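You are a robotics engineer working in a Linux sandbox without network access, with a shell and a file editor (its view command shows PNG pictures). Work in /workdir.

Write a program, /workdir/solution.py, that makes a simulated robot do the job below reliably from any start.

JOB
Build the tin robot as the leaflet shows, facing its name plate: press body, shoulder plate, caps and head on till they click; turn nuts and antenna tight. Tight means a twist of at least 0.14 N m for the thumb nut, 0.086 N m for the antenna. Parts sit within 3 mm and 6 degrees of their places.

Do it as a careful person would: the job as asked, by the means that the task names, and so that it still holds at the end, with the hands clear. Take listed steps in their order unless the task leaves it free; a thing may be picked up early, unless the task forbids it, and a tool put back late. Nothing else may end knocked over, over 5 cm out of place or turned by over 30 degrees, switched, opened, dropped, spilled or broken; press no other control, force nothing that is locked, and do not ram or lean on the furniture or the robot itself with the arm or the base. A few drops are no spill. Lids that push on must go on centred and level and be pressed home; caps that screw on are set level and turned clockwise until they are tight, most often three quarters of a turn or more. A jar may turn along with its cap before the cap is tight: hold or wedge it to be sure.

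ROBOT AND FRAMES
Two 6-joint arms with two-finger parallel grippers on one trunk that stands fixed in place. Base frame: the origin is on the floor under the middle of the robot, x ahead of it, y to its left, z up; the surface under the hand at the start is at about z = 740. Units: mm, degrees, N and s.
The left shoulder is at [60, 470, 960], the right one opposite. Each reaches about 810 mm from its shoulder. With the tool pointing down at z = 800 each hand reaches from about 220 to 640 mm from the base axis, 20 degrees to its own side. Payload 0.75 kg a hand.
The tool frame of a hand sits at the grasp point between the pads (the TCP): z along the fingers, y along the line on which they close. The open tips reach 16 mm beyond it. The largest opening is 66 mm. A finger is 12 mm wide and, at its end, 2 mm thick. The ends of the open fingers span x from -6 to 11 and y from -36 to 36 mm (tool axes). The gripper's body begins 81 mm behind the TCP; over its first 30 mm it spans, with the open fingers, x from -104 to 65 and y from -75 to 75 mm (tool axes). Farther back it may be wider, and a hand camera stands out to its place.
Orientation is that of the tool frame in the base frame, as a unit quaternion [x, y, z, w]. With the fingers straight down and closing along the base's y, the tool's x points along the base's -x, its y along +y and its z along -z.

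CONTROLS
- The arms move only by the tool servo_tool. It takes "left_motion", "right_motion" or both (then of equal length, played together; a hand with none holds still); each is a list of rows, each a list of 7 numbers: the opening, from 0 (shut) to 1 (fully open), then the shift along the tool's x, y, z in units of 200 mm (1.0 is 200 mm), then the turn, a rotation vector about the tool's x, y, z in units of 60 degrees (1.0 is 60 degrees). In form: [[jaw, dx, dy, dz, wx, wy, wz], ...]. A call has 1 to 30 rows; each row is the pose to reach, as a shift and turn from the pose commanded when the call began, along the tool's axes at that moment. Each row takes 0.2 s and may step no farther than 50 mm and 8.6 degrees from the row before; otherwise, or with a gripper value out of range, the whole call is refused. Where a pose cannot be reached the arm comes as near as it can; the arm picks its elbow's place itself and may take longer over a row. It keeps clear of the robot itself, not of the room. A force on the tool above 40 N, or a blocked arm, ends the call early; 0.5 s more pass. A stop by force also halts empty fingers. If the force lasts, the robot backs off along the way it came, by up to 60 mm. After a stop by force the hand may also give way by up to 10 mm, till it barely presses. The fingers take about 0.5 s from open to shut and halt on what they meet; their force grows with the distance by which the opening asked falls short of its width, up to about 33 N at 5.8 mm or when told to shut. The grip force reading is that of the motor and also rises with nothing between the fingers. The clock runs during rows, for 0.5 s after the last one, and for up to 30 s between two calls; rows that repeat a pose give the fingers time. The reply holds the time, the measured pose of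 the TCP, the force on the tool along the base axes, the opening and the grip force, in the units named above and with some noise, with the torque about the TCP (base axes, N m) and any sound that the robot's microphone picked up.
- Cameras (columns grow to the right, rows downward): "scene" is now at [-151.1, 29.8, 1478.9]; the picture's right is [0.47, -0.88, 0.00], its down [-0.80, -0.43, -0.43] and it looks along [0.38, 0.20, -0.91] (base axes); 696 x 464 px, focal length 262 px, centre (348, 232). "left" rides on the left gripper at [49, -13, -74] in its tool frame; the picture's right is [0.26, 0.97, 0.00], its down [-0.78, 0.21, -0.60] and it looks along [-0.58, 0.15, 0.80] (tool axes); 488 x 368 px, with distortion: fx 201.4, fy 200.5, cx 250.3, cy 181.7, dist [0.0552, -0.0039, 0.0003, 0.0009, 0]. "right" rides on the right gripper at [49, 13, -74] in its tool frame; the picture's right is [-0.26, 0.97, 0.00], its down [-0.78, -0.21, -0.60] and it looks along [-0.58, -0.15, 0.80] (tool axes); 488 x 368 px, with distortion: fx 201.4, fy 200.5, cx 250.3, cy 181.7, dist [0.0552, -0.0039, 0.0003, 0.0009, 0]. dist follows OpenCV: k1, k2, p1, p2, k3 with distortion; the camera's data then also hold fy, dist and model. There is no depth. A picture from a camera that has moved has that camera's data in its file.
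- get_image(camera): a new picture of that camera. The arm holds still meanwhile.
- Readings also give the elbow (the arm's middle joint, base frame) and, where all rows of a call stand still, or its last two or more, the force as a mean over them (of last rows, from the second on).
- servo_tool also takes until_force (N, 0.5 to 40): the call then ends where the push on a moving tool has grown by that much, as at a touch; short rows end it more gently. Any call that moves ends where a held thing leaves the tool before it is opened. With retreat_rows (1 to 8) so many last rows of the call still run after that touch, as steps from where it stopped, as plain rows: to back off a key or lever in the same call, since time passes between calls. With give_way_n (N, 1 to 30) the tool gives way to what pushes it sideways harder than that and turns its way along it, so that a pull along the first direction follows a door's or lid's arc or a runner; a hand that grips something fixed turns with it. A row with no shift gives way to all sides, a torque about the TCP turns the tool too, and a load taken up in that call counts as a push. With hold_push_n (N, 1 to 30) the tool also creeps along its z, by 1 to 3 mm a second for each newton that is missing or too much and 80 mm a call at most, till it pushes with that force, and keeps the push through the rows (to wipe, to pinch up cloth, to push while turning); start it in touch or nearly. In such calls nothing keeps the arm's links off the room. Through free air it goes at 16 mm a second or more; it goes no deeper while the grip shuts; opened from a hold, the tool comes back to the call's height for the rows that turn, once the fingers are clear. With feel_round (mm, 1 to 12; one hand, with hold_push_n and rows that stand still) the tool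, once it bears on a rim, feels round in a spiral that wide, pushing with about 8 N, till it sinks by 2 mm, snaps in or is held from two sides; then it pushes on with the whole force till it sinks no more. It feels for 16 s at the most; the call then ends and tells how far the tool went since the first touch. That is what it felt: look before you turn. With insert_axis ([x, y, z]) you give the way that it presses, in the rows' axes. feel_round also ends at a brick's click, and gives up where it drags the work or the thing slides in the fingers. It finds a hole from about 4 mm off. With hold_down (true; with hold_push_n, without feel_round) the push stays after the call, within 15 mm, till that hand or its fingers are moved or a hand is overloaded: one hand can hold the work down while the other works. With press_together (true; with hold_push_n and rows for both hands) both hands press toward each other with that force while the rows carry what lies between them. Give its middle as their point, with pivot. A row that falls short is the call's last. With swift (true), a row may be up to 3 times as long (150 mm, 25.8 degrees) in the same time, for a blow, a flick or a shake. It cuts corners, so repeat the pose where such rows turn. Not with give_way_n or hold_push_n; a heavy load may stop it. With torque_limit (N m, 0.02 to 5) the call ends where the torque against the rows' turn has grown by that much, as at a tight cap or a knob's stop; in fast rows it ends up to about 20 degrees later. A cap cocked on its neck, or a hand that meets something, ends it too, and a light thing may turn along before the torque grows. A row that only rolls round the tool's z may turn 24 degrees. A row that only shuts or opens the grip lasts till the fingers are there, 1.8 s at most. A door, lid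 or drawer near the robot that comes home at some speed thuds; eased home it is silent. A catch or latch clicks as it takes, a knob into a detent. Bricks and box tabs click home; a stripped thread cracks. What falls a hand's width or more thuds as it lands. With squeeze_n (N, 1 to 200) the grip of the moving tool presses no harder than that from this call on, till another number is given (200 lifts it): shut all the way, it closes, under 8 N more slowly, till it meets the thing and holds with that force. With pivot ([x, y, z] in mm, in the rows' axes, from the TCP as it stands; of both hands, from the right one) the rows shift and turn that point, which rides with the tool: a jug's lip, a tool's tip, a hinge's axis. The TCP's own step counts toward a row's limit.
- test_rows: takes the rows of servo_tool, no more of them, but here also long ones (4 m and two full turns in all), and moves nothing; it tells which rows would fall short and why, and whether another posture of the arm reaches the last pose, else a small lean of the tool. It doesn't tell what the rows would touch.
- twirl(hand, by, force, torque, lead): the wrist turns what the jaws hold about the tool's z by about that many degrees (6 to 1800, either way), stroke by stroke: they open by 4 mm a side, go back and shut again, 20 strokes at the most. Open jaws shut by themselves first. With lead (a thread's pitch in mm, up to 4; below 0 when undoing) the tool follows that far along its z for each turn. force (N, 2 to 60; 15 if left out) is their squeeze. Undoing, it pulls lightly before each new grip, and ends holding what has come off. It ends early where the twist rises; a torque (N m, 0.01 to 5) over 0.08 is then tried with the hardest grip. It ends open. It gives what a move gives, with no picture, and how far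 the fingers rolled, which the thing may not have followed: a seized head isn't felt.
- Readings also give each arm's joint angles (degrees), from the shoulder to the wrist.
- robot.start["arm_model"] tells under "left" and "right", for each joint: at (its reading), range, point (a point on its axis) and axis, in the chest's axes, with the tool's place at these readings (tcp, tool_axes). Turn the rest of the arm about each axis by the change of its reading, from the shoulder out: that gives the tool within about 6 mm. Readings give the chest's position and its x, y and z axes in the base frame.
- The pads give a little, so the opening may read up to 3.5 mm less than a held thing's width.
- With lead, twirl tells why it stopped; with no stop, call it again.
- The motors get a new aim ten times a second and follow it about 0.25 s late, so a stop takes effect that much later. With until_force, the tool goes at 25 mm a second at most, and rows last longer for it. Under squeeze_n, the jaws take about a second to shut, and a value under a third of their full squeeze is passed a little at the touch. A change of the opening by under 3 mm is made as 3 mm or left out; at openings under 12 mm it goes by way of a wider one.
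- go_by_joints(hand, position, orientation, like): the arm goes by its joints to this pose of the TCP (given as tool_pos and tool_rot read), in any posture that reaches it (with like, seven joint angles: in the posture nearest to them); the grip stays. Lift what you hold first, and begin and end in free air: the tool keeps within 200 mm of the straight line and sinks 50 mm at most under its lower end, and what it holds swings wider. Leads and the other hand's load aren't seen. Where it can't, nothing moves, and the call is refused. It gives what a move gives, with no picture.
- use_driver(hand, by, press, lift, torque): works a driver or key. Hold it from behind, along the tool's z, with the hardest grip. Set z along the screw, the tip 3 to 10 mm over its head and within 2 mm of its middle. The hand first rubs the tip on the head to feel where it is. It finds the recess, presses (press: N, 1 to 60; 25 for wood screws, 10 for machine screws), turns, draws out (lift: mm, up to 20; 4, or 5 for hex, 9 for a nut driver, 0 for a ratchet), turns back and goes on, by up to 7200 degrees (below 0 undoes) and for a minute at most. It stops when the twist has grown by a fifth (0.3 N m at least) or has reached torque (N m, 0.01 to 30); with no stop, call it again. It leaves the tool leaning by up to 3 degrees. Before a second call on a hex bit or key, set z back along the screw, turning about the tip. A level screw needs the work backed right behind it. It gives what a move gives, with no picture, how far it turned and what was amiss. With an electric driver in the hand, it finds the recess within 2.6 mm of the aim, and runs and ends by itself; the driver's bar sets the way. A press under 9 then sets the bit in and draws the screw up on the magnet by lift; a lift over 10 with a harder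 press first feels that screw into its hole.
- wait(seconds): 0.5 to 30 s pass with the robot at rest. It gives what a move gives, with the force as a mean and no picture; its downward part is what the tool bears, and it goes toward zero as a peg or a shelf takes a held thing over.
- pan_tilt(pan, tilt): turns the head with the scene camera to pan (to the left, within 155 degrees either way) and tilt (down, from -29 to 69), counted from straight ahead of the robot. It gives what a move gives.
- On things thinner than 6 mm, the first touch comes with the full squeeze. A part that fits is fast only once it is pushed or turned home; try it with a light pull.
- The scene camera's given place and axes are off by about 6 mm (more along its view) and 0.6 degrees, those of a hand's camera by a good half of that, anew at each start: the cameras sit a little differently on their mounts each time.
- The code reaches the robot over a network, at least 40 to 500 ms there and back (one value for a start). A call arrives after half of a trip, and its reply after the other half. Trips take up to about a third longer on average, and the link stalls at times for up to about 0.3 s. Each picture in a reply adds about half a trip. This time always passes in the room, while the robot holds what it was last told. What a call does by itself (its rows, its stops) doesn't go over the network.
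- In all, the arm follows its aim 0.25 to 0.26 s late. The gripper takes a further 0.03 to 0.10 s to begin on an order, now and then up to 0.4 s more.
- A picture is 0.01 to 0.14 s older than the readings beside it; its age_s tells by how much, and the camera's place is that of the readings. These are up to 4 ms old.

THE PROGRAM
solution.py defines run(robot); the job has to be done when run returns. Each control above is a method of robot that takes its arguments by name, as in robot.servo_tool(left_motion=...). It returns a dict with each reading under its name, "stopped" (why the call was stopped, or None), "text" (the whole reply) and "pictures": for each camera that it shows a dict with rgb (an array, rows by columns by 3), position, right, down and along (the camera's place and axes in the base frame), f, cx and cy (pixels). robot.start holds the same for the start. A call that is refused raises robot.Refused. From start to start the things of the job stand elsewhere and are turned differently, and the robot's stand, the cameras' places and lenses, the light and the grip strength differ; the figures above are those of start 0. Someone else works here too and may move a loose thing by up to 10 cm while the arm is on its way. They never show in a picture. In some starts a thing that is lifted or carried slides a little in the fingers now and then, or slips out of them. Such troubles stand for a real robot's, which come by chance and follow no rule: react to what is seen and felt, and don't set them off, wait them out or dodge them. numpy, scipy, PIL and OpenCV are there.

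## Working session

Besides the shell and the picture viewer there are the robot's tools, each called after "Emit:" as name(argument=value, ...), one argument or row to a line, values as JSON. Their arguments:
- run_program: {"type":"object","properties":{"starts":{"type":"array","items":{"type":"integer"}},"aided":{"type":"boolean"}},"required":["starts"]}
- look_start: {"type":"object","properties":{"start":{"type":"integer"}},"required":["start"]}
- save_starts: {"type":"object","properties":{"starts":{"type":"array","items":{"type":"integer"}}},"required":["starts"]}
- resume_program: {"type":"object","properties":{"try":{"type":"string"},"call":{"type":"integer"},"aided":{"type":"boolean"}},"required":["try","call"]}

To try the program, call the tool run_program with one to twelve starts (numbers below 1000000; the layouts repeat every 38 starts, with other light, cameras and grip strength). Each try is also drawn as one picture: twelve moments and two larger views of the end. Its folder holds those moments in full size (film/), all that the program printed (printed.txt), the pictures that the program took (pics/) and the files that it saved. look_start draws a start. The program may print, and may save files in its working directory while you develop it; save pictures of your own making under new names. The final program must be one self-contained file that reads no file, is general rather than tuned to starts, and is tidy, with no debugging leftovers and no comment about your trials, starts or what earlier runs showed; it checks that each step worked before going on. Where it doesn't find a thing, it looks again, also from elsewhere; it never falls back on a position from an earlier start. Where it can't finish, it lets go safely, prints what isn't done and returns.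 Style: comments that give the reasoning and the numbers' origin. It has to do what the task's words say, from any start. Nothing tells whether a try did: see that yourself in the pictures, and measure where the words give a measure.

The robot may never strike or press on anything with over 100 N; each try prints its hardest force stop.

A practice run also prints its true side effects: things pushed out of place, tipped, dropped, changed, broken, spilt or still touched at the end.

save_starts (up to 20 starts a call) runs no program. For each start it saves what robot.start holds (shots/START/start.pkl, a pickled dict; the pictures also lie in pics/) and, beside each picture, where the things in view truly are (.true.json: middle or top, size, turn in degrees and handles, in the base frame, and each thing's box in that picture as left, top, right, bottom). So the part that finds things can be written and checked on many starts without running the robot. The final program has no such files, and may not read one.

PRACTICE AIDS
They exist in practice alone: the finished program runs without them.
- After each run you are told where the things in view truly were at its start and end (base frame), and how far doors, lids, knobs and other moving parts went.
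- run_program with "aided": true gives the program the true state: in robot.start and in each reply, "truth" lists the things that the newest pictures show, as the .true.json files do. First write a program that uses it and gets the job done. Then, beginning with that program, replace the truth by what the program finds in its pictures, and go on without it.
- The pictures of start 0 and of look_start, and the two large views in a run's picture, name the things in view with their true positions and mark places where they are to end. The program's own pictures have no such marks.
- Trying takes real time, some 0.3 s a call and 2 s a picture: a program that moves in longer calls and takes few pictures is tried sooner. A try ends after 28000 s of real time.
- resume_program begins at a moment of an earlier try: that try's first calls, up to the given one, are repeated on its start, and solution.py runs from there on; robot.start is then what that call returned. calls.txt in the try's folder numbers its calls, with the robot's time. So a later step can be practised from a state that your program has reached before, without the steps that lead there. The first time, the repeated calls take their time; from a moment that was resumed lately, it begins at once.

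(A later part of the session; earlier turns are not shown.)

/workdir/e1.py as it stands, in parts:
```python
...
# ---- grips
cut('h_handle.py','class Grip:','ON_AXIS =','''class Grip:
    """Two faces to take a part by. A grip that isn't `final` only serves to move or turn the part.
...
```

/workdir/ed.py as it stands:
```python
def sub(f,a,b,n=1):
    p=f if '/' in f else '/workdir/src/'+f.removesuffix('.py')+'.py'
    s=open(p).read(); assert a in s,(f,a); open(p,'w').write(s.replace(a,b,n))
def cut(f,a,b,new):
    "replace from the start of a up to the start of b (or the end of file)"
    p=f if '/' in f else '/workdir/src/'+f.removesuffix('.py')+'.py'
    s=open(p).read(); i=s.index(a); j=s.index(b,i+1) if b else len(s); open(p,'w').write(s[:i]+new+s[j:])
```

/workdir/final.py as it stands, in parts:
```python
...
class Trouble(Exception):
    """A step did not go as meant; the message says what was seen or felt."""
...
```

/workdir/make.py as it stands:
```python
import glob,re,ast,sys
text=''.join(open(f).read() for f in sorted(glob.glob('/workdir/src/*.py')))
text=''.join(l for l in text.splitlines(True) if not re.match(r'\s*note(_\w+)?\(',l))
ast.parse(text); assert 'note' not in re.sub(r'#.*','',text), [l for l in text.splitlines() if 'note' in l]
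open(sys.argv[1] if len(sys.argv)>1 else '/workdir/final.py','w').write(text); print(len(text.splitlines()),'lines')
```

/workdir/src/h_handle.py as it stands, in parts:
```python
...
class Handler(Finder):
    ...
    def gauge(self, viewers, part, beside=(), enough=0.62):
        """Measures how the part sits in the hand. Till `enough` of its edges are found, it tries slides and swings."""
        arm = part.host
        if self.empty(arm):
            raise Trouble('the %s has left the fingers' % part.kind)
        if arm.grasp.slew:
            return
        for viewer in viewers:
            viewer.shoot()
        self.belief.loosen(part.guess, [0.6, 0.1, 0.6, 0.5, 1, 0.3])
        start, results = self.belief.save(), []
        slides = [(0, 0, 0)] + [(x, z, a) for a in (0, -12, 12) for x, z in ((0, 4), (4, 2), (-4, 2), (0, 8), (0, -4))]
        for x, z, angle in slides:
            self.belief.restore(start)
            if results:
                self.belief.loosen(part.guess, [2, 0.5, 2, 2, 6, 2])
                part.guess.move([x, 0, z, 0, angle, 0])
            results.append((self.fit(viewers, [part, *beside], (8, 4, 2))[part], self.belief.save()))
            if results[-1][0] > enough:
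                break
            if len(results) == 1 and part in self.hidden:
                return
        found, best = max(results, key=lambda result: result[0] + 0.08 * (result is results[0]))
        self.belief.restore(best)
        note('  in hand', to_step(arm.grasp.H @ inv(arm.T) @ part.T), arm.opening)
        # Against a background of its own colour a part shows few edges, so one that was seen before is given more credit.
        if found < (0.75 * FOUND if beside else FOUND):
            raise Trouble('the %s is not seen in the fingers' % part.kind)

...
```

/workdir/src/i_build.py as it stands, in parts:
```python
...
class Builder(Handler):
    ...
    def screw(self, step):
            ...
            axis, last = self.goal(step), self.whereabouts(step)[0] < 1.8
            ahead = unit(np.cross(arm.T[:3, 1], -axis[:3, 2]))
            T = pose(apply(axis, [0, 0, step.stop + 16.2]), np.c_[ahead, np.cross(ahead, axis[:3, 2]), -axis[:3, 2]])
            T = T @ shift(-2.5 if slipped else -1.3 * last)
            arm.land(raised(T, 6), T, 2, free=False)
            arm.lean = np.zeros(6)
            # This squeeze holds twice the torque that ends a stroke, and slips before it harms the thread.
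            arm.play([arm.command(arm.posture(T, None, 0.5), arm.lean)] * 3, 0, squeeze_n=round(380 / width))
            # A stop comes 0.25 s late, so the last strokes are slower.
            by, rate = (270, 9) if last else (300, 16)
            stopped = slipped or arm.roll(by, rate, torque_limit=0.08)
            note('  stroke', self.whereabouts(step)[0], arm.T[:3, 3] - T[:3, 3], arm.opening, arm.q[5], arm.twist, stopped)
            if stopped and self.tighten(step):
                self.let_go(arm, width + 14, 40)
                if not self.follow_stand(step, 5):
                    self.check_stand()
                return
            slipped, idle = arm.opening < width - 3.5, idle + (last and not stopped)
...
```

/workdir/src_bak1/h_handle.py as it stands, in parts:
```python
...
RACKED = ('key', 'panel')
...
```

```bash
cd /workdir && python - <<'E'
from ed import *
sub('h_handle','''            if results[-1][0] > enough:
                break
            if len(results) == 1 and part in self.hidden:
                return
''','''            if results[-1][0] > enough:
                break
            # The hand's own camera sees what is held by its thin side edge on, so it can't tell more.
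            if len(results) == 1 and (part in self.hidden or viewers == [arm] and part.kind in RACKED and arm.opening < 5):
                return
''')
sub('i_build','''            # A stop comes 0.25 s late, so the last strokes are slower.
''','''            if arm.opening < width / 2:
                raise Trouble('the fingers find no %s on the thread' % step.kind)
            # A stop comes 0.25 s late, so the last strokes are slower.
''')
E
grep -n "def gauge" -A32 src/h_handle.py | head -5; grep -n "gauge(" src/*.py
```

```text
306:    def gauge(self, viewers, part, beside=(), enough=0.62):
307-        """Measures how the part sits in the hand. Till `enough` of its edges are found, it tries slides and swings."""
308-        arm = part.host
309-        if self.empty(arm):
310-            raise Trouble('the %s has left the fingers' % part.kind)
src/h_handle.py:298:        self.gauge([arm], part)
src/h_handle.py:306:    def gauge(self, viewers, part, beside=(), enough=0.62):
src/h_handle.py:367:            self.gauge([arm], part)
src/i_build.py:257:            self.gauge(viewers, step.part, self.neighbours(step))
src/i_build.py:303:                self.gauge(viewers, step.part, self.neighbours(step))
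src/i_build.py:319:            self.gauge([self.right], part, enough=0.8)
src/i_build.py:332:        self.gauge([arm], part, self.neighbours(step))
src/i_build.py:402:            self.gauge(viewers, part, self.neighbours(step))
```

```bash
cd /workdir && python make.py && cp final.py solution.py && python -m pyflakes solution.py 2>&1 | head; timeout 300 python pert.py 0 1 5
```

```text
3263 lines
python3.13: No module named pyflakes
1 0 fool DRAG | legl nutl bodl shor armr armr capr capr hear heal cror antr antl [] 17
5 0 fool legl nutl cror DRAG DRAG | bodl armr armr capr capr rinr hear antrs-30 antr [] 18
```

Emit:
run_program(
  starts=[229,230,231,232,233,234,235,236,237,238,239,240],
)

```text
start 229: the program ran to its end; ended at 1783 s after 1098 calls; force stops 0; side effects: none; picture: runs/089_start229/film.png
truly, at the start (base frame, mm): robot stand middle [489.0, 116.0, 790.0], turned -177.0 degrees; robot foot middle [393.0, 305.0, 748.0], turned -141.0 degrees; robot leg middle [586.0, 477.0, 763.0], turned -105.0 degrees; robot foot middle [474.0, 220.0, 748.0], turned 0.0 degrees; robot leg middle [605.0, 87.0, 763.0], turned 138.0 degrees; hip plate middle [367.0, 602.0, 745.0], turned 95.0 degrees; spring motor middle [568.0, 559.0, 757.0], turned -65.0 degrees; chest panel middle [642.0, 342.0, 761.0], turned -81.0 degrees; winding key middle [654.0, 269.0, 763.0], turned -81.0 degrees; robot arm middle [515.0, -204.0, 748.0], turned 7.0 degrees; robot arm middle [432.0, -275.0, 748.0], turned -129.0 degrees; neck ring middle [303.0, 112.0, 745.0], turned -15.0 degrees; crown disc middle [695.0, -226.0, 745.0], turned -131.0 degrees; thumb nut middle [359.0, 518.0, 747.0], turned 39.0 degrees; thumb nut middle [635.0, 161.0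, 747.0], turned 78.0 degrees; robot body middle [392.0, 399.0, 768.0], turned 173.0 degrees
truly, at the end (base frame, mm): robot stand middle [423.0, 168.0, 790.0], turned 139.0 degrees; robot foot middle [443.0, 158.0, 764.0], turned 139.0 degrees; robot leg middle [435.0, 149.0, 795.0], turned 160.0 degrees; robot foot middle [410.0, 186.0, 764.0], turned 138.0 degrees; robot leg middle [403.0, 178.0, 795.0], turned 80.0 degrees; hip plate middle [419.0, 164.0, 823.0], turned -41.0 degrees; chest panel middle [433.0, 180.0, 869.0], turned 138.0 degrees; winding key middle [389.0, 185.0, 869.0], turned 139.0 degrees; robot arm middle [479.0, 156.0, 909.0], turned 140.0 degrees; robot arm middle [402.0, 223.0, 909.0], turned 140.0 degrees; neck ring middle [419.0, 164.0, 906.0], turned -57.0 degrees; crown disc middle [420.0, 164.0, 955.0], turned -139.0 degrees; robot body middle [419.0, 164.0, 859.0], turned 139.0 degrees; shoulder plate middle [419.0, 164.0, 907.0], turned 139.0 degrees; shoulder cap middle [457.0, 130.0, 925.0], turned -149.0 degrees; shoulder cap middle [381.0, 198.0, 925.0], turned 33.0 degrees
Trouble: the left arm was stopped: stopped in row 3 (left hand): the held thing left the tool; the commanded pose is now the measured one.
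Trouble: the left arm was stopped: stopped in row 4 (left hand): the held thing left the tool; the commanded pose is now the measured one.
Trouble: the left arm was stopped: stopped in row 4 (left hand): the held thing left the tool; the commanded pose is now the measured one.
Trouble: the left arm was stopped: stopped in row 6 (left hand): the held thing left the tool; the commanded pose is now the measured one.
The robot is built.

start 230: the program ran to its end; ended at 2141 s after 1035 calls; force stops 0; side effects: none; picture: runs/089_start230/film.png
truly, at the start (base frame, mm): robot stand middle [475.0, 29.0, 790.0], turned -95.0 degrees; robot foot middle [522.0, 264.0, 748.0], turned -156.0 degrees; robot leg middle [671.0, 47.0, 763.0], turned -9.0 degrees; robot foot middle [592.0, 347.0, 748.0], turned -48.0 degrees; robot leg middle [516.0, 180.0, 763.0], turned -92.0 degrees; hip plate middle [430.0, 351.0, 745.0], turned -161.0 degrees; spring motor middle [699.0, 303.0, 757.0], turned 168.0 degrees; chest panel middle [605.0, 250.0, 761.0], turned -82.0 degrees; winding key middle [615.0, 177.0, 763.0], turned -82.0 degrees; robot arm middle [568.0, -372.0, 748.0], turned 58.0 degrees; robot arm middle [396.0, -356.0, 748.0], turned -167.0 degrees; neck ring middle [363.0, 76.0, 745.0], turned -170.0 degrees; crown disc middle [485.0, -180.0, 745.0], turned -145.0 degrees; thumb nut middle [605.0, -55.0, 747.0], turned -95.0 degrees; thumb nut middle [333.0, 11.0, 747.0], turned -154.0 degrees; robot body middle [599.0, 529.0, 768.0], turned 73.0 degrees
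truly, at the end (base frame, mm): robot stand middle [372.0, 220.0, 790.0], turned -50.0 degrees; robot foot middle [353.0, 233.0, 764.0], turned -50.0 degrees; robot leg middle [390.0, 206.0, 795.0], turned 28.0 degrees; robot foot middle [381.0, 199.0, 764.0], turned -50.0 degrees; robot leg middle [363.0, 240.0, 795.0], turned -164.0 degrees; hip plate middle [376.0, 224.0, 823.0], turned 130.0 degrees; chest panel middle [360.0, 210.0, 869.0], turned -50.0 degrees; winding key middle [403.0, 199.0, 869.0], turned -51.0 degrees; robot arm middle [383.0, 163.0, 909.0], turned -50.0 degrees; robot arm middle [318.0, 241.0, 909.0], turned -50.0 degrees; neck ring middle [376.0, 224.0, 906.0], turned 168.0 degrees; crown disc middle [376.0, 225.0, 955.0], turned -167.0 degrees; robot body middle [376.0, 224.0, 859.0], turned -50.0 degrees; shoulder plate middle [376.0, 224.0, 907.0], turned 130.0 degrees; shoulder cap middle [344.0, 263.0, 925.0], turned 160.0 degrees; shoulder cap middle [409.0, 185.0, 925.0], turned 66.0 degrees
Trouble: the left arm was stopped: stopped in row 5 (left hand): the held thing left the tool; the commanded pose is now the measured one.
The robot is built.

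start 231: the program ran to its end; ended at 1765 s after 1006 calls; force stops 0; side effects: none; picture: runs/089_start231/film.png
truly, at the start (base frame, mm): robot stand middle [559.0, 45.0, 790.0], turned -39.0 degrees; robot foot middle [455.0, -97.0, 748.0], turned 44.0 degrees; robot leg middle [441.0, 78.0, 763.0], turned 130.0 degrees; robot foot middle [338.0, 103.0, 748.0], turned 16.0 degrees; robot leg middle [421.0, 24.0, 763.0], turned 74.0 degrees; hip plate middle [340.0, 282.0, 745.0], turned 147.0 degrees; spring motor middle [444.0, 322.0, 757.0], turned 92.0 degrees; chest panel middle [596.0, 330.0, 761.0], turned -71.0 degrees; winding key middle [620.0, 260.0, 763.0], turned -71.0 degrees; robot arm middle [432.0, -406.0, 748.0], turned 162.0 degrees; robot arm middle [354.0, -269.0, 748.0], turned 71.0 degrees; neck ring middle [615.0, -71.0, 745.0], turned 76.0 degrees; crown disc middle [593.0, -230.0, 745.0], turned -167.0 degrees; thumb nut middle [478.0, 447.0, 747.0], turned 61.0 degrees; thumb nut middle [485.0, 395.0, 747.0], turned 124.0 degrees; robot body middle [470.0, 216.0, 768.0], turned -51.0 degrees
truly, at the end (base frame, mm): robot stand middle [402.0, 226.0, 790.0], turned -35.0 degrees; robot foot middle [417.0, 209.0, 764.0], turned -35.0 degrees; robot leg middle [387.0, 243.0, 795.0], turned 109.0 degrees; robot foot middle [381.0, 234.0, 764.0], turned -36.0 degrees; robot leg middle [423.0, 218.0, 795.0], turned 17.0 degrees; hip plate middle [405.0, 231.0, 823.0], turned 145.0 degrees; chest panel middle [392.0, 214.0, 869.0], turned -35.0 degrees; winding key middle [436.0, 213.0, 869.0], turned -36.0 degrees; robot arm middle [427.0, 174.0, 909.0], turned -36.0 degrees; robot arm middle [344.0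, 234.0, 909.0], turned -36.0 degrees; neck ring middle [405.0, 231.0, 906.0], turned 57.0 degrees; crown disc middle [405.0, 231.0, 955.0], turned -139.0 degrees; robot body middle [405.0, 231.0, 859.0], turned -35.0 degrees; shoulder plate middle [405.0, 231.0, 907.0], turned -35.0 degrees; shoulder cap middle [447.0, 201.0, 925.0], turned -129.0 degrees; shoulder cap middle [364.0, 260.0, 925.0], turned -108.0 degrees
Trouble: the body is not where it was.
The key could not be set quite in its place.
The robot is built.

start 232: the program ran to its end; ended at 2050 s after 1009 calls; force stops 0; side effects: none; picture: runs/089_start232/film.png
truly, at the start (base frame, mm): robot stand middle [473.0, 48.0, 790.0], turned 89.0 degrees; robot foot middle [610.0, 535.0, 748.0], turned 17.0 degrees; robot leg middle [460.0, 176.0, 763.0], turned -55.0 degrees; robot foot middle [472.0, 274.0, 748.0], turned 100.0 degrees; robot leg middle [596.0, 176.0, 763.0], turned -75.0 degrees; hip plate middle [346.0, 111.0, 745.0], turned -47.0 degrees; spring motor middle [315.0, 293.0, 757.0], turned 157.0 degrees; chest panel middle [631.0, 401.0, 761.0], turned -84.0 degrees; winding key middle [639.0, 328.0, 763.0], turned -84.0 degrees; robot arm middle [423.0, -224.0, 748.0], turned -83.0 degrees; robot arm middle [579.0, 4.0, 748.0], turned -1.0 degrees; neck ring middle [418.0, -162.0, 745.0], turned -12.0 degrees; crown disc middle [647.0, 157.0, 745.0], turned -103.0 degrees; thumb nut middle [406.0, 301.0, 747.0], turned 54.0 degrees; thumb nut middle [534.0, 212.0, 747.0], turned -36.0 degrees; robot body middle [441.0, 504.0, 768.0], turned 105.0 degrees
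truly, at the end (base frame, mm): robot stand middle [413.0, 183.0, 790.0], turned 92.0 degrees; robot foot middle [417.0, 204.0, 764.0], turned 93.0 degrees; robot leg middle [408.0, 160.0, 795.0], turned -125.0 degrees; robot foot middle [419.0, 160.0, 764.0], turned 92.0 degrees; robot leg middle [406.0, 204.0, 795.0], turned -126.0 degrees; hip plate middle [407.0, 182.0, 823.0], turned -88.0 degrees; winding key middle [402.0, 218.0, 869.0], turned 92.0 degrees; robot arm middle [438.0, 235.0, 909.0], turned 93.0 degrees; robot arm middle [443.0, 133.0, 909.0], turned 92.0 degrees; neck ring middle [407.0, 182.0, 906.0], turned 7.0 degrees; crown disc middle [408.0, 183.0, 955.0], turned 112.0 degrees; robot body middle [407.0, 182.0, 859.0], turned 92.0 degrees; shoulder plate middle [407.0, 182.0, 907.0], turned 92.0 degrees; shoulder cap middle [409.0, 131.0, 925.0], turned 110.0 degrees; shoulder cap middle [405.0, 233.0, 925.0], turned 158.0 degrees; robot head middle [407.0, 183.0, 940.0], turned 94.0 degrees
The robot is built.

start 233: the program ran to its end; ended at 1969 s after 1123 calls; force stops 0; side effects: none; picture: runs/089_start233/film.png
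truly, at the start (base frame, mm): robot stand middle [554.0, -3.0, 790.0], turned -87.0 degrees; robot foot middle [449.0, 142.0, 748.0], turned 31.0 degrees; robot leg middle [277.0, 373.0, 763.0], turned -76.0 degrees; robot foot middle [281.0, 33.0, 748.0], turned -23.0 degrees; robot leg middle [399.0, 252.0, 763.0], turned 23.0 degrees; hip plate middle [561.0, 499.0, 745.0], turned 175.0 degrees; spring motor middle [324.0, 527.0, 757.0], turned -101.0 degrees; chest panel middle [534.0, 355.0, 761.0], turned -57.0 degrees; winding key middle [574.0, 293.0, 763.0], turned -57.0 degrees; robot arm middle [478.0, -164.0, 748.0], turned 76.0 degrees; robot arm middle [537.0, -375.0, 748.0], turned 86.0 degrees; neck ring middle [301.0, 146.0, 745.0], turned -54.0 degrees; crown disc middle [459.0, -34.0, 745.0], turned 108.0 degrees; thumb nut middle [326.0, 251.0, 747.0], turned -15.0 degrees; thumb nut middle [454.0, 254.0, 747.0], turned 131.0 degrees; robot body middle [397.0, 374.0, 768.0], turned -154.0 degrees
truly, at the end (base frame, mm): robot stand middle [433.0, 213.0, 790.0], turned -56.0 degrees; robot foot middle [417.0, 227.0, 764.0], turned -56.0 degrees; robot leg middle [426.0, 234.0, 795.0], turned -154.0 degrees; robot foot middle [441.0, 191.0, 764.0], turned -56.0 degrees; robot leg middle [451.0, 197.0, 795.0], turned -35.0 degrees; hip plate middle [438.0, 216.0, 823.0], turned 123.0 degrees; chest panel middle [421.0, 204.0, 869.0], turned -56.0 degrees; winding key middle [463.0, 186.0, 869.0], turned -56.0 degrees; robot arm middle [382.0, 240.0, 909.0], turned -57.0 degrees; robot arm middle [438.0, 156.0, 909.0], turned -58.0 degrees; neck ring middle [438.0, 216.0, 906.0], turned -67.0 degrees; crown disc middle [439.0, 216.0, 955.0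], turned 95.0 degrees; robot body middle [438.0, 216.0, 859.0], turned -56.0 degrees; shoulder plate middle [438.0, 216.0, 907.0], turned -56.0 degrees; shoulder cap middle [467.0, 173.0, 925.0], turned 11.0 degrees; shoulder cap middle [410.0, 258.0, 925.0], turned -110.0 degrees
Trouble: the left arm was stopped: stopped in row 5 (left hand): the held thing left the tool; the commanded pose is now the measured one.
Trouble: the left arm was stopped: stopped in row 4 (left hand): the held thing left the tool; the commanded pose is now the measured one.
Trouble: the left arm was stopped: stopped in row 10 (left hand): the held thing left the tool; the commanded pose is now the measured one.
Trouble: the left arm was stopped: stopped in row 3 (left hand): the held thing left the tool; the commanded pose is now the measured one.
The robot is built.

start 234: the program ran to its end; ended at 1755 s after 1094 calls; force stops 0; side effects: none; picture: runs/089_start234/film.png
truly, at the start (base frame, mm): robot stand middle [497.0, 39.0, 790.0], turned -14.0 degrees; robot foot middle [288.0, 76.0, 748.0], turned -140.0 degrees; robot leg middle [481.0, -138.0, 763.0], turned 105.0 degrees; robot foot middle [400.0, 242.0, 748.0], turned -11.0 degrees; robot leg middle [545.0, 145.0, 763.0], turned 8.0 degrees; hip plate middle [317.0, 176.0, 745.0], turned -2.0 degrees; spring motor middle [354.0, 379.0, 757.0], turned 75.0 degrees; chest panel middle [506.0, 322.0, 761.0], turned -91.0 degrees; winding key middle [505.0, 248.0, 763.0], turned -91.0 degrees; robot arm middle [445.0, -400.0, 748.0], turned 38.0 degrees; robot arm middle [306.0, -426.0, 748.0], turned 85.0 degrees; neck ring middle [280.0, -259.0, 745.0], turned -38.0 degrees; crown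 disc middle [334.0, -250.0, 745.0], turned -85.0 degrees; thumb nut middle [359.0, 317.0, 747.0], turned 159.0 degrees; thumb nut middle [285.0, -80.0, 747.0], turned -19.0 degrees; robot body middle [686.0, 312.0, 768.0], turned 159.0 degrees
truly, at the end (base frame, mm): robot stand middle [342.0, 202.0, 790.0], turned -27.0 degrees; robot foot middle [359.0, 187.0, 764.0], turned -27.0 degrees; robot leg middle [364.0, 197.0, 795.0], turned 117.0 degrees; robot foot middle [320.0, 207.0, 764.0], turned -27.0 degrees; robot leg middle [325.0, 217.0, 795.0], turned -21.0 degrees; hip plate middle [344.0, 207.0, 823.0], turned -27.0 degrees; chest panel middle [335.0, 188.0, 869.0], turned -27.0 degrees; winding key middle [378.0, 194.0, 869.0], turned -28.0 degrees; robot arm middle [374.0, 155.0, 909.0], turned -29.0 degrees; robot arm middle [284.0, 201.0, 909.0], turned -27.0 degrees; neck ring middle [345.0, 207.0, 906.0], turned -5.0 degrees; crown disc middle [344.0, 207.0, 954.0], turned -57.0 degrees; robot body middle [344.0, 207.0, 859.0], turned -27.0 degrees; shoulder plate middle [344.0, 207.0, 907.0], turned -27.0 degrees; shoulder cap middle [299.0, 231.0, 925.0], turned -41.0 degrees; shoulder cap middle [390.0, 184.0, 925.0], turned 64.0 degrees
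Trouble: the left arm was stopped: stopped in row 18 (left hand): the held thing left the tool; the commanded pose is now the measured one.
Trouble: the right arm was stopped: stopped in row 3 (right hand): the held thing left the tool; the commanded pose is now the measured one.
Trouble: the right arm was stopped: stopped in row 3 (right hand): the held thing left the tool; the commanded pose is now the measured one.
Trouble: the fingers met something on the way to the head.
The robot is built.

start 235: the program ran to its end; ended at 1991 s after 1065 calls; force stops 0; side effects: none; picture: runs/089_start235/film.png
truly, at the start (base frame, mm): robot stand middle [494.0, 29.0, 790.0], turned -95.0 degrees; robot foot middle [645.0, 115.0, 748.0], turned -168.0 degrees; robot leg middle [591.0, 557.0, 763.0], turned 84.0 degrees; robot foot middle [475.0, 275.0, 748.0], turned 143.0 degrees; robot leg middle [306.0, 232.0, 763.0], turned -13.0 degrees; hip plate middle [377.0, 465.0, 745.0], turned 167.0 degrees; spring motor middle [415.0, 152.0, 757.0], turned 80.0 degrees; chest panel middle [646.0, 368.0, 761.0], turned -97.0 degrees; winding key middle [638.0, 295.0, 763.0], turned -97.0 degrees; robot arm middle [618.0, -103.0, 748.0], turned 89.0 degrees; robot arm middle [539.0, -406.0, 748.0], turned 145.0 degrees; neck ring middle [332.0, 22.0, 745.0], turned 103.0 degrees; crown disc middle [499.0, -123.0, 745.0], turned -106.0 degrees; thumb nut middle [625.0, 37.0, 747.0], turned 141.0 degrees; thumb nut middle [502.0, 147.0, 747.0], turned 96.0 degrees; robot body middle [510.0, 410.0, 768.0], turned 3.0 degrees
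truly, at the end (base frame, mm): robot stand middle [424.0, 224.0, 790.0], turned -56.0 degrees; robot foot middle [431.0, 203.0, 764.0], turned -56.0 degrees; robot leg middle [441.0, 209.0, 795.0], turned -18.0 degrees; robot foot middle [407.0, 239.0, 764.0], turned -56.0 degrees; robot leg middle [417.0, 246.0, 795.0], turned -51.0 degrees; hip plate middle [429.0, 227.0, 823.0], turned 123.0 degrees; chest panel middle [411.0, 215.0, 869.0], turned -57.0 degrees; winding key middle [452.0, 199.0, 869.0], turned -57.0 degrees; robot arm middle [374.0, 252.0, 909.0], turned -57.0 degrees; robot arm middle [429.0, 166.0, 909.0], turned -57.0 degrees; neck ring middle [430.0, 227.0, 906.0], turned 63.0 degrees; crown disc middle [429.0, 228.0, 955.0], turned -81.0 degrees; robot body middle [429.0, 227.0, 859.0], turned -57.0 degrees; shoulder plate middle [429.0, 227.0, 907.0], turned -57.0 degrees; shoulder cap middle [402.0, 270.0, 925.0], turned -79.0 degrees; shoulder cap middle [457.0, 184.0, 925.0], turned 23.0 degrees
Trouble: the left arm was stopped: stopped in row 4 (left hand): the held thing left the tool; the commanded pose is now the measured one.
Trouble: a straight move is out of reach of the right arm.
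The robot is built.

start 236: the program ran to its end; ended at 2177 s after 1098 calls; force stops 0; side effects: none; picture: runs/089_start236/film.png
truly, at the start (base frame, mm): robot stand middle [440.0, 47.0, 790.0], turned -178.0 degrees; robot foot middle [280.0, 247.0, 748.0], turned 2.0 degrees; robot leg middle [675.0, 343.0, 763.0], turned -72.0 degrees; robot foot middle [303.0, 498.0, 748.0], turned -178.0 degrees; robot leg middle [492.0, 156.0, 763.0], turned -93.0 degrees; hip plate middle [442.0, 355.0, 745.0], turned -169.0 degrees; spring motor middle [363.0, 233.0, 757.0], turned -15.0 degrees; chest panel middle [546.0, 376.0, 761.0], turned -93.0 degrees; winding key middle [543.0, 302.0, 763.0], turned -93.0 degrees; robot arm middle [426.0, -418.0, 748.0], turned -87.0 degrees; robot arm middle [344.0, -331.0, 748.0], turned 44.0 degrees; neck ring middle [306.0, 98.0, 745.0], turned -3.0 degrees; crown disc middle [418.0, -113.0, 745.0], turned -37.0 degrees; thumb nut middle [725.0, 387.0, 747.0], turned -173.0 degrees; thumb nut middle [598.0, 20.0, 747.0], turned 55.0 degrees; robot body middle [514.0, 499.0, 768.0], turned 151.0 degrees
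truly, at the end (base frame, mm): robot stand middle [441.0, 146.0, 790.0], turned -132.0 degrees; robot foot middle [422.0, 133.0, 764.0], turned -132.0 degrees; robot leg middle [430.0, 125.0, 795.0], turned 178.0 degrees; robot foot middle [451.0, 165.0, 764.0], turned -132.0 degrees; robot leg middle [460.0, 158.0, 795.0], turned -170.0 degrees; hip plate middle [445.0, 141.0, 823.0], turned 47.0 degrees; chest panel middle [430.0, 156.0, 869.0], turned -133.0 degrees; winding key middle [425.0, 112.0, 869.0], turned -129.0 degrees; robot arm middle [386.0, 127.0, 909.0], turned -133.0 degrees; robot arm middle [455.0, 201.0, 909.0], turned -133.0 degrees; neck ring middle [445.0, 141.0, 906.0], turned 73.0 degrees; crown disc middle [445.0, 142.0, 955.0], turned -64.0 degrees; robot body middle [445.0, 141.0, 859.0], turned -133.0 degrees; shoulder plate middle [445.0, 141.0, 907.0], turned 47.0 degrees; shoulder cap middle [410.0, 104.0, 925.0], turned -59.0 degrees; shoulder cap middle [480.0, 179.0, 925.0], turned -57.0 degrees
Trouble: the fingers find no nut on the thread.
Trouble: the fingers shut to 17.4 mm on the shoulder.
Trouble: no free way was found for the left arm.
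Trouble: no free way was found for the left arm.
Trouble: no free way was found for the left arm.
The robot is built.

start 237: the program ran to its end; ended at 1762 s after 1013 calls; force stops 0; side effects: none; picture: runs/089_start237/film.png
truly, at the start (base frame, mm): robot stand middle [424.0, 59.0, 790.0], turned -26.0 degrees; robot foot middle [448.0, -127.0, 748.0], turned -110.0 degrees; robot leg middle [475.0, 169.0, 763.0], turned 157.0 degrees; robot foot middle [273.0, 198.0, 748.0], turned -159.0 degrees; robot leg middle [420.0, 204.0, 763.0], turned -11.0 degrees; hip plate middle [386.0, 477.0, 745.0], turned 142.0 degrees; spring motor middle [617.0, 343.0, 757.0], turned 35.0 degrees; chest panel middle [548.0, 307.0, 761.0], turned -88.0 degrees; winding key middle [550.0, 233.0, 763.0], turned -88.0 degrees; robot arm middle [431.0, -278.0, 748.0], turned 126.0 degrees; robot arm middle [281.0, -265.0, 748.0], turned -134.0 degrees; neck ring middle [295.0, -419.0, 745.0], turned -125.0 degrees; crown disc middle [514.0, -333.0, 745.0], turned 144.0 degrees; thumb nut middle [597.0, -129.0, 747.0], turned 155.0 degrees; thumb nut middle [482.0, 429.0, 747.0], turned 103.0 degrees; robot body middle [436.0, 315.0, 768.0], turned 24.0 degrees
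truly, at the end (base frame, mm): robot stand middle [362.0, 244.0, 790.0], turned -51.0 degrees; robot foot middle [372.0, 223.0, 764.0], turned -51.0 degrees; robot leg middle [381.0, 231.0, 795.0], turned 92.0 degrees; robot foot middle [344.0, 258.0, 764.0], turned -51.0 degrees; robot leg middle [353.0, 265.0, 795.0], turned -61.0 degrees; hip plate middle [367.0, 248.0, 823.0], turned 129.0 degrees; chest panel middle [350.0, 235.0, 869.0], turned -52.0 degrees; winding key middle [393.0, 223.0, 869.0], turned -51.0 degrees; robot arm middle [373.0, 188.0, 909.0], turned -52.0 degrees; robot arm middle [309.0, 267.0, 909.0], turned -52.0 degrees; neck ring middle [367.0, 248.0, 906.0], turned -113.0 degrees; crown disc middle [368.0, 248.0, 955.0], turned 156.0 degrees; robot body middle [367.0, 248.0, 859.0], turned -52.0 degrees; shoulder plate middle [367.0, 248.0, 907.0], turned -51.0 degrees; shoulder cap middle [335.0, 288.0, 925.0], turned 117.0 degrees; shoulder cap middle [399.0, 208.0, 925.0], turned -106.0 degrees
Trouble: the nut is not where it was.
The robot is built.

start 238: the program ran to its end; ended at 1701 s after 1012 calls; force stops 0; side effects: none; picture: runs/089_start238/film.png
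truly, at the start (base frame, mm): robot stand middle [459.0, -52.0, 790.0], turned -91.0 degrees; robot foot middle [268.0, -74.0, 748.0], turned -170.0 degrees; robot leg middle [341.0, -223.0, 763.0], turned -147.0 degrees; robot foot middle [341.0, -29.0, 748.0], turned -137.0 degrees; robot leg middle [278.0, 341.0, 763.0], turned -67.0 degrees; hip plate middle [372.0, 140.0, 745.0], turned 125.0 degrees; spring motor middle [326.0, 414.0, 757.0], turned -7.0 degrees; chest panel middle [575.0, 269.0, 761.0], turned -97.0 degrees; winding key middle [565.0, 196.0, 763.0], turned -97.0 degrees; robot arm middle [567.0, -251.0, 748.0], turned -105.0 degrees; robot arm middle [425.0, -550.0, 748.0], turned -52.0 degrees; neck ring middle [498.0, 112.0, 745.0], turned -174.0 degrees; crown disc middle [571.0, -170.0, 745.0], turned -11.0 degrees; thumb nut middle [639.0, 374.0, 747.0], turned -89.0 degrees; thumb nut middle [342.0, 272.0, 747.0], turned 68.0 degrees; robot body middle [444.0, 276.0, 768.0], turned -140.0 degrees
truly, at the end (base frame, mm): robot stand middle [376.0, 212.0, 790.0], turned -61.0 degrees; robot foot middle [382.0, 190.0, 764.0], turned -61.0 degrees; robot leg middle [392.0, 195.0, 795.0], turned -160.0 degrees; robot foot middle [361.0, 228.0, 764.0], turned -61.0 degrees; robot leg middle [371.0, 234.0, 795.0], turned -129.0 degrees; hip plate middle [382.0, 214.0, 823.0], turned 118.0 degrees; chest panel middle [363.0, 205.0, 869.0], turned -62.0 degrees; winding key middle [403.0, 184.0, 869.0], turned -62.0 degrees; robot arm middle [328.0, 244.0, 909.0], turned -62.0 degrees; robot arm middle [376.0, 153.0, 909.0], turned -62.0 degrees; neck ring middle [382.0, 214.0, 906.0], turned 135.0 degrees; crown disc middle [382.0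, 213.0, 954.0], turned -23.0 degrees; robot body middle [382.0, 214.0, 859.0], turned -62.0 degrees; shoulder plate middle [382.0, 214.0, 907.0], turned -62.0 degrees; shoulder cap middle [406.0, 169.0, 925.0], turned 70.0 degrees; shoulder cap middle [358.0, 259.0, 925.0], turned 8.0 degrees
Trouble: the hip is not where it was.
The robot is built.

start 239: the program ran to its end; ended at 2404 s after 1192 calls; force stops 0; side effects: none; picture: runs/089_start239/film.png
truly, at the start (base frame, mm): robot stand middle [514.0, 200.0, 790.0], turned -90.0 degrees; robot foot middle [384.0, 297.0, 748.0], turned 74.0 degrees; robot leg middle [411.0, 233.0, 763.0], turned 122.0 degrees; robot foot middle [355.0, 452.0, 748.0], turned 134.0 degrees; robot leg middle [309.0, 303.0, 763.0], turned -78.0 degrees; hip plate middle [475.0, 398.0, 745.0], turned -58.0 degrees; spring motor middle [602.0, 591.0, 757.0], turned 166.0 degrees; chest panel middle [591.0, 460.0, 761.0], turned -75.0 degrees; winding key middle [610.0, 389.0, 763.0], turned -75.0 degrees; robot arm middle [448.0, -81.0, 748.0], turned -54.0 degrees; robot arm middle [325.0, -236.0, 748.0], turned 12.0 degrees; neck ring middle [551.0, -39.0, 745.0], turned -140.0 degrees; crown disc middle [435.0, -249.0, 745.0], turned 138.0 degrees; thumb nut middle [626.0, 251.0, 747.0], turned -170.0 degrees; thumb nut middle [638.0, 187.0, 747.0], turned -12.0 degrees; robot body middle [474.0, 602.0, 768.0], turned -135.0 degrees
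truly, at the end (base frame, mm): robot stand middle [440.0, 234.0, 790.0], turned -41.0 degrees; robot foot middle [453.0, 215.0, 764.0], turned -41.0 degrees; robot leg middle [461.0, 224.0, 795.0], turned 40.0 degrees; robot foot middle [420.0, 244.0, 764.0], turned -41.0 degrees; robot leg middle [428.0, 252.0, 795.0], turned -113.0 degrees; hip plate middle [444.0, 238.0, 823.0], turned -41.0 degrees; chest panel middle [430.0, 222.0, 869.0], turned -41.0 degrees; winding key middle [474.0, 217.0, 869.0], turned -43.0 degrees; robot arm middle [384.0, 246.0, 909.0], turned -41.0 degrees; robot arm middle [460.0, 180.0, 909.0], turned -42.0 degrees; neck ring middle [444.0, 239.0, 906.0], turned -170.0 degrees; crown disc middle [443.0, 238.0, 955.0], turned 131.0 degrees; robot body middle [444.0, 238.0, 859.0], turned -41.0 degrees; shoulder plate middle [444.0, 238.0, 907.0], turned 139.0 degrees; shoulder cap middle [406.0, 272.0, 925.0], turned 152.0 degrees; shoulder cap middle [483.0, 205.0, 925.0], turned 45.0 degrees
Trouble: the left arm was stopped: stopped in row 9 (left hand): the held thing left the tool; the commanded pose is now the measured one.
Trouble: the fingers met something on the way to the nut.
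Trouble: the fingers met something on the way to the nut.
Trouble: the nut does not take the thread.
Trouble: the nut is not seen in the fingers.
Trouble: the right arm was stopped: stopped in row 1 (left hand): the held thing left the tool; the commanded pose is now the measured one.
Trouble: a straight move is out of reach of the right arm.
Trouble: the left arm was stopped: stopped in row 5 (left hand): the held thing left the tool; the commanded pose is now the measured one.
The robot is built.

start 240: the program ran to its end; ended at 1923 s after 990 calls; force stops 0; side effects: none; picture: runs/089_start240/film.png
truly, at the start (base frame, mm): robot stand middle [420.0, -56.0, 790.0], turned -55.0 degrees; robot foot middle [580.0, 170.0, 748.0], turned -20.0 degrees; robot leg middle [636.0, 473.0, 763.0], turned 151.0 degrees; robot foot middle [342.0, 334.0, 748.0], turned -8.0 degrees; robot leg middle [603.0, 69.0, 763.0], turned 25.0 degrees; hip plate middle [414.0, 322.0, 745.0], turned -82.0 degrees; spring motor middle [325.0, 459.0, 757.0], turned -171.0 degrees; chest panel middle [602.0, 336.0, 761.0], turned -81.0 degrees; winding key middle [614.0, 263.0, 763.0], turned -81.0 degrees; robot arm middle [611.0, -18.0, 748.0], turned -166.0 degrees; robot arm middle [681.0, -219.0, 748.0], turned 136.0 degrees; neck ring middle [509.0, -265.0, 745.0], turned -66.0 degrees; crown disc middle [505.0, 156.0, 745.0], turned 159.0 degrees; thumb nut middle [618.0, 575.0, 747.0], turned -48.0 degrees; thumb nut middle [511.0, 80.0, 747.0], turned 173.0 degrees; robot body middle [333.0, 554.0, 768.0], turned -151.0 degrees
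truly, at the end (base frame, mm): robot stand middle [355.0, 208.0, 790.0], turned -56.0 degrees; robot foot middle [362.0, 187.0, 764.0], turned -56.0 degrees; robot leg middle [347.0, 229.0, 795.0], turned 48.0 degrees; robot foot middle [338.0, 223.0, 764.0], turned -57.0 degrees; robot leg middle [372.0, 193.0, 795.0], turned -35.0 degrees; hip plate middle [360.0, 211.0, 823.0], turned -57.0 degrees; chest panel middle [342.0, 200.0, 869.0], turned -57.0 degrees; winding key middle [383.0, 183.0, 869.0], turned -57.0 degrees; robot arm middle [304.0, 235.0, 909.0], turned -57.0 degrees; robot arm middle [360.0, 150.0, 909.0], turned -57.0 degrees; neck ring middle [360.0, 211.0, 906.0], turned -47.0 degrees; crown disc middle [361.0, 211.0, 955.0], turned 126.0 degrees; robot body middle [360.0, 211.0, 859.0], turned -57.0 degrees; shoulder plate middle [360.0, 211.0, 907.0], turned -57.0 degrees; shoulder cap middle [332.0, 254.0, 925.0], turned 79.0 degrees; shoulder cap middle [388.0, 168.0, 925.0], turned 97.0 degrees
Trouble: the left arm was stopped: stopped in row 3 (left hand): the held thing left the tool; the commanded pose is now the measured one.
The robot is built.
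```

```bash
cd /workdir && cat endview.py && python endview.py ev089.png runs/089_start2* ; cmp final.py solution.py && echo same
```

```text
import sys,glob,re,os,json
import numpy as np
from PIL import Image,ImageDraw
out=sys.argv[1]; rows=[]
for d in sys.argv[2:]:
    pics=sorted(glob.glob(f'runs/{d}/pics/*.png'),key=lambda p:int(os.path.basename(p).split('_')[0]))
    pics=[p for p in pics if 'scene' not in p][-9:]
    ims=[]
    for p in pics:
        im=Image.open(p).convert('RGB'); a=np.asarray(im).astype(int)
        blue=(a[...,2]>a[...,0]+35)&(a[...,2]>a[...,1]+15)
        if blue.sum()<30: cx,cy=244,184
        else:
            ys,xs=np.nonzero(blue); cx,cy=int(np.median(xs)),int(np.median(ys))
        c=im.crop((cx-85,cy-105,cx+85,cy+105)).resize((212,262),Image.LANCZOS)
        ImageDraw.Draw(c).text((2,2),d[-3:]+' '+os.path.basename(p)[:-4],fill=(255,255,0))
        ims.append(c)
    rows.append(ims)
W=Image.new('RGB',(212*9,262*len(rows)))
for j,r in enumerate(rows):
    for i,c in enumerate(r): W.paste(c,(212*i,262*j))
W.save(out)
same
```

```bash
cd /workdir && python endview.py ev089a.png 089_start229 089_start230 089_start231 089_start232 089_start233 089_start234 && python endview.py ev089b.png 089_start235 089_start236 089_start237 089_start238 089_start239 089_start240
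```

```text
(no output)
```

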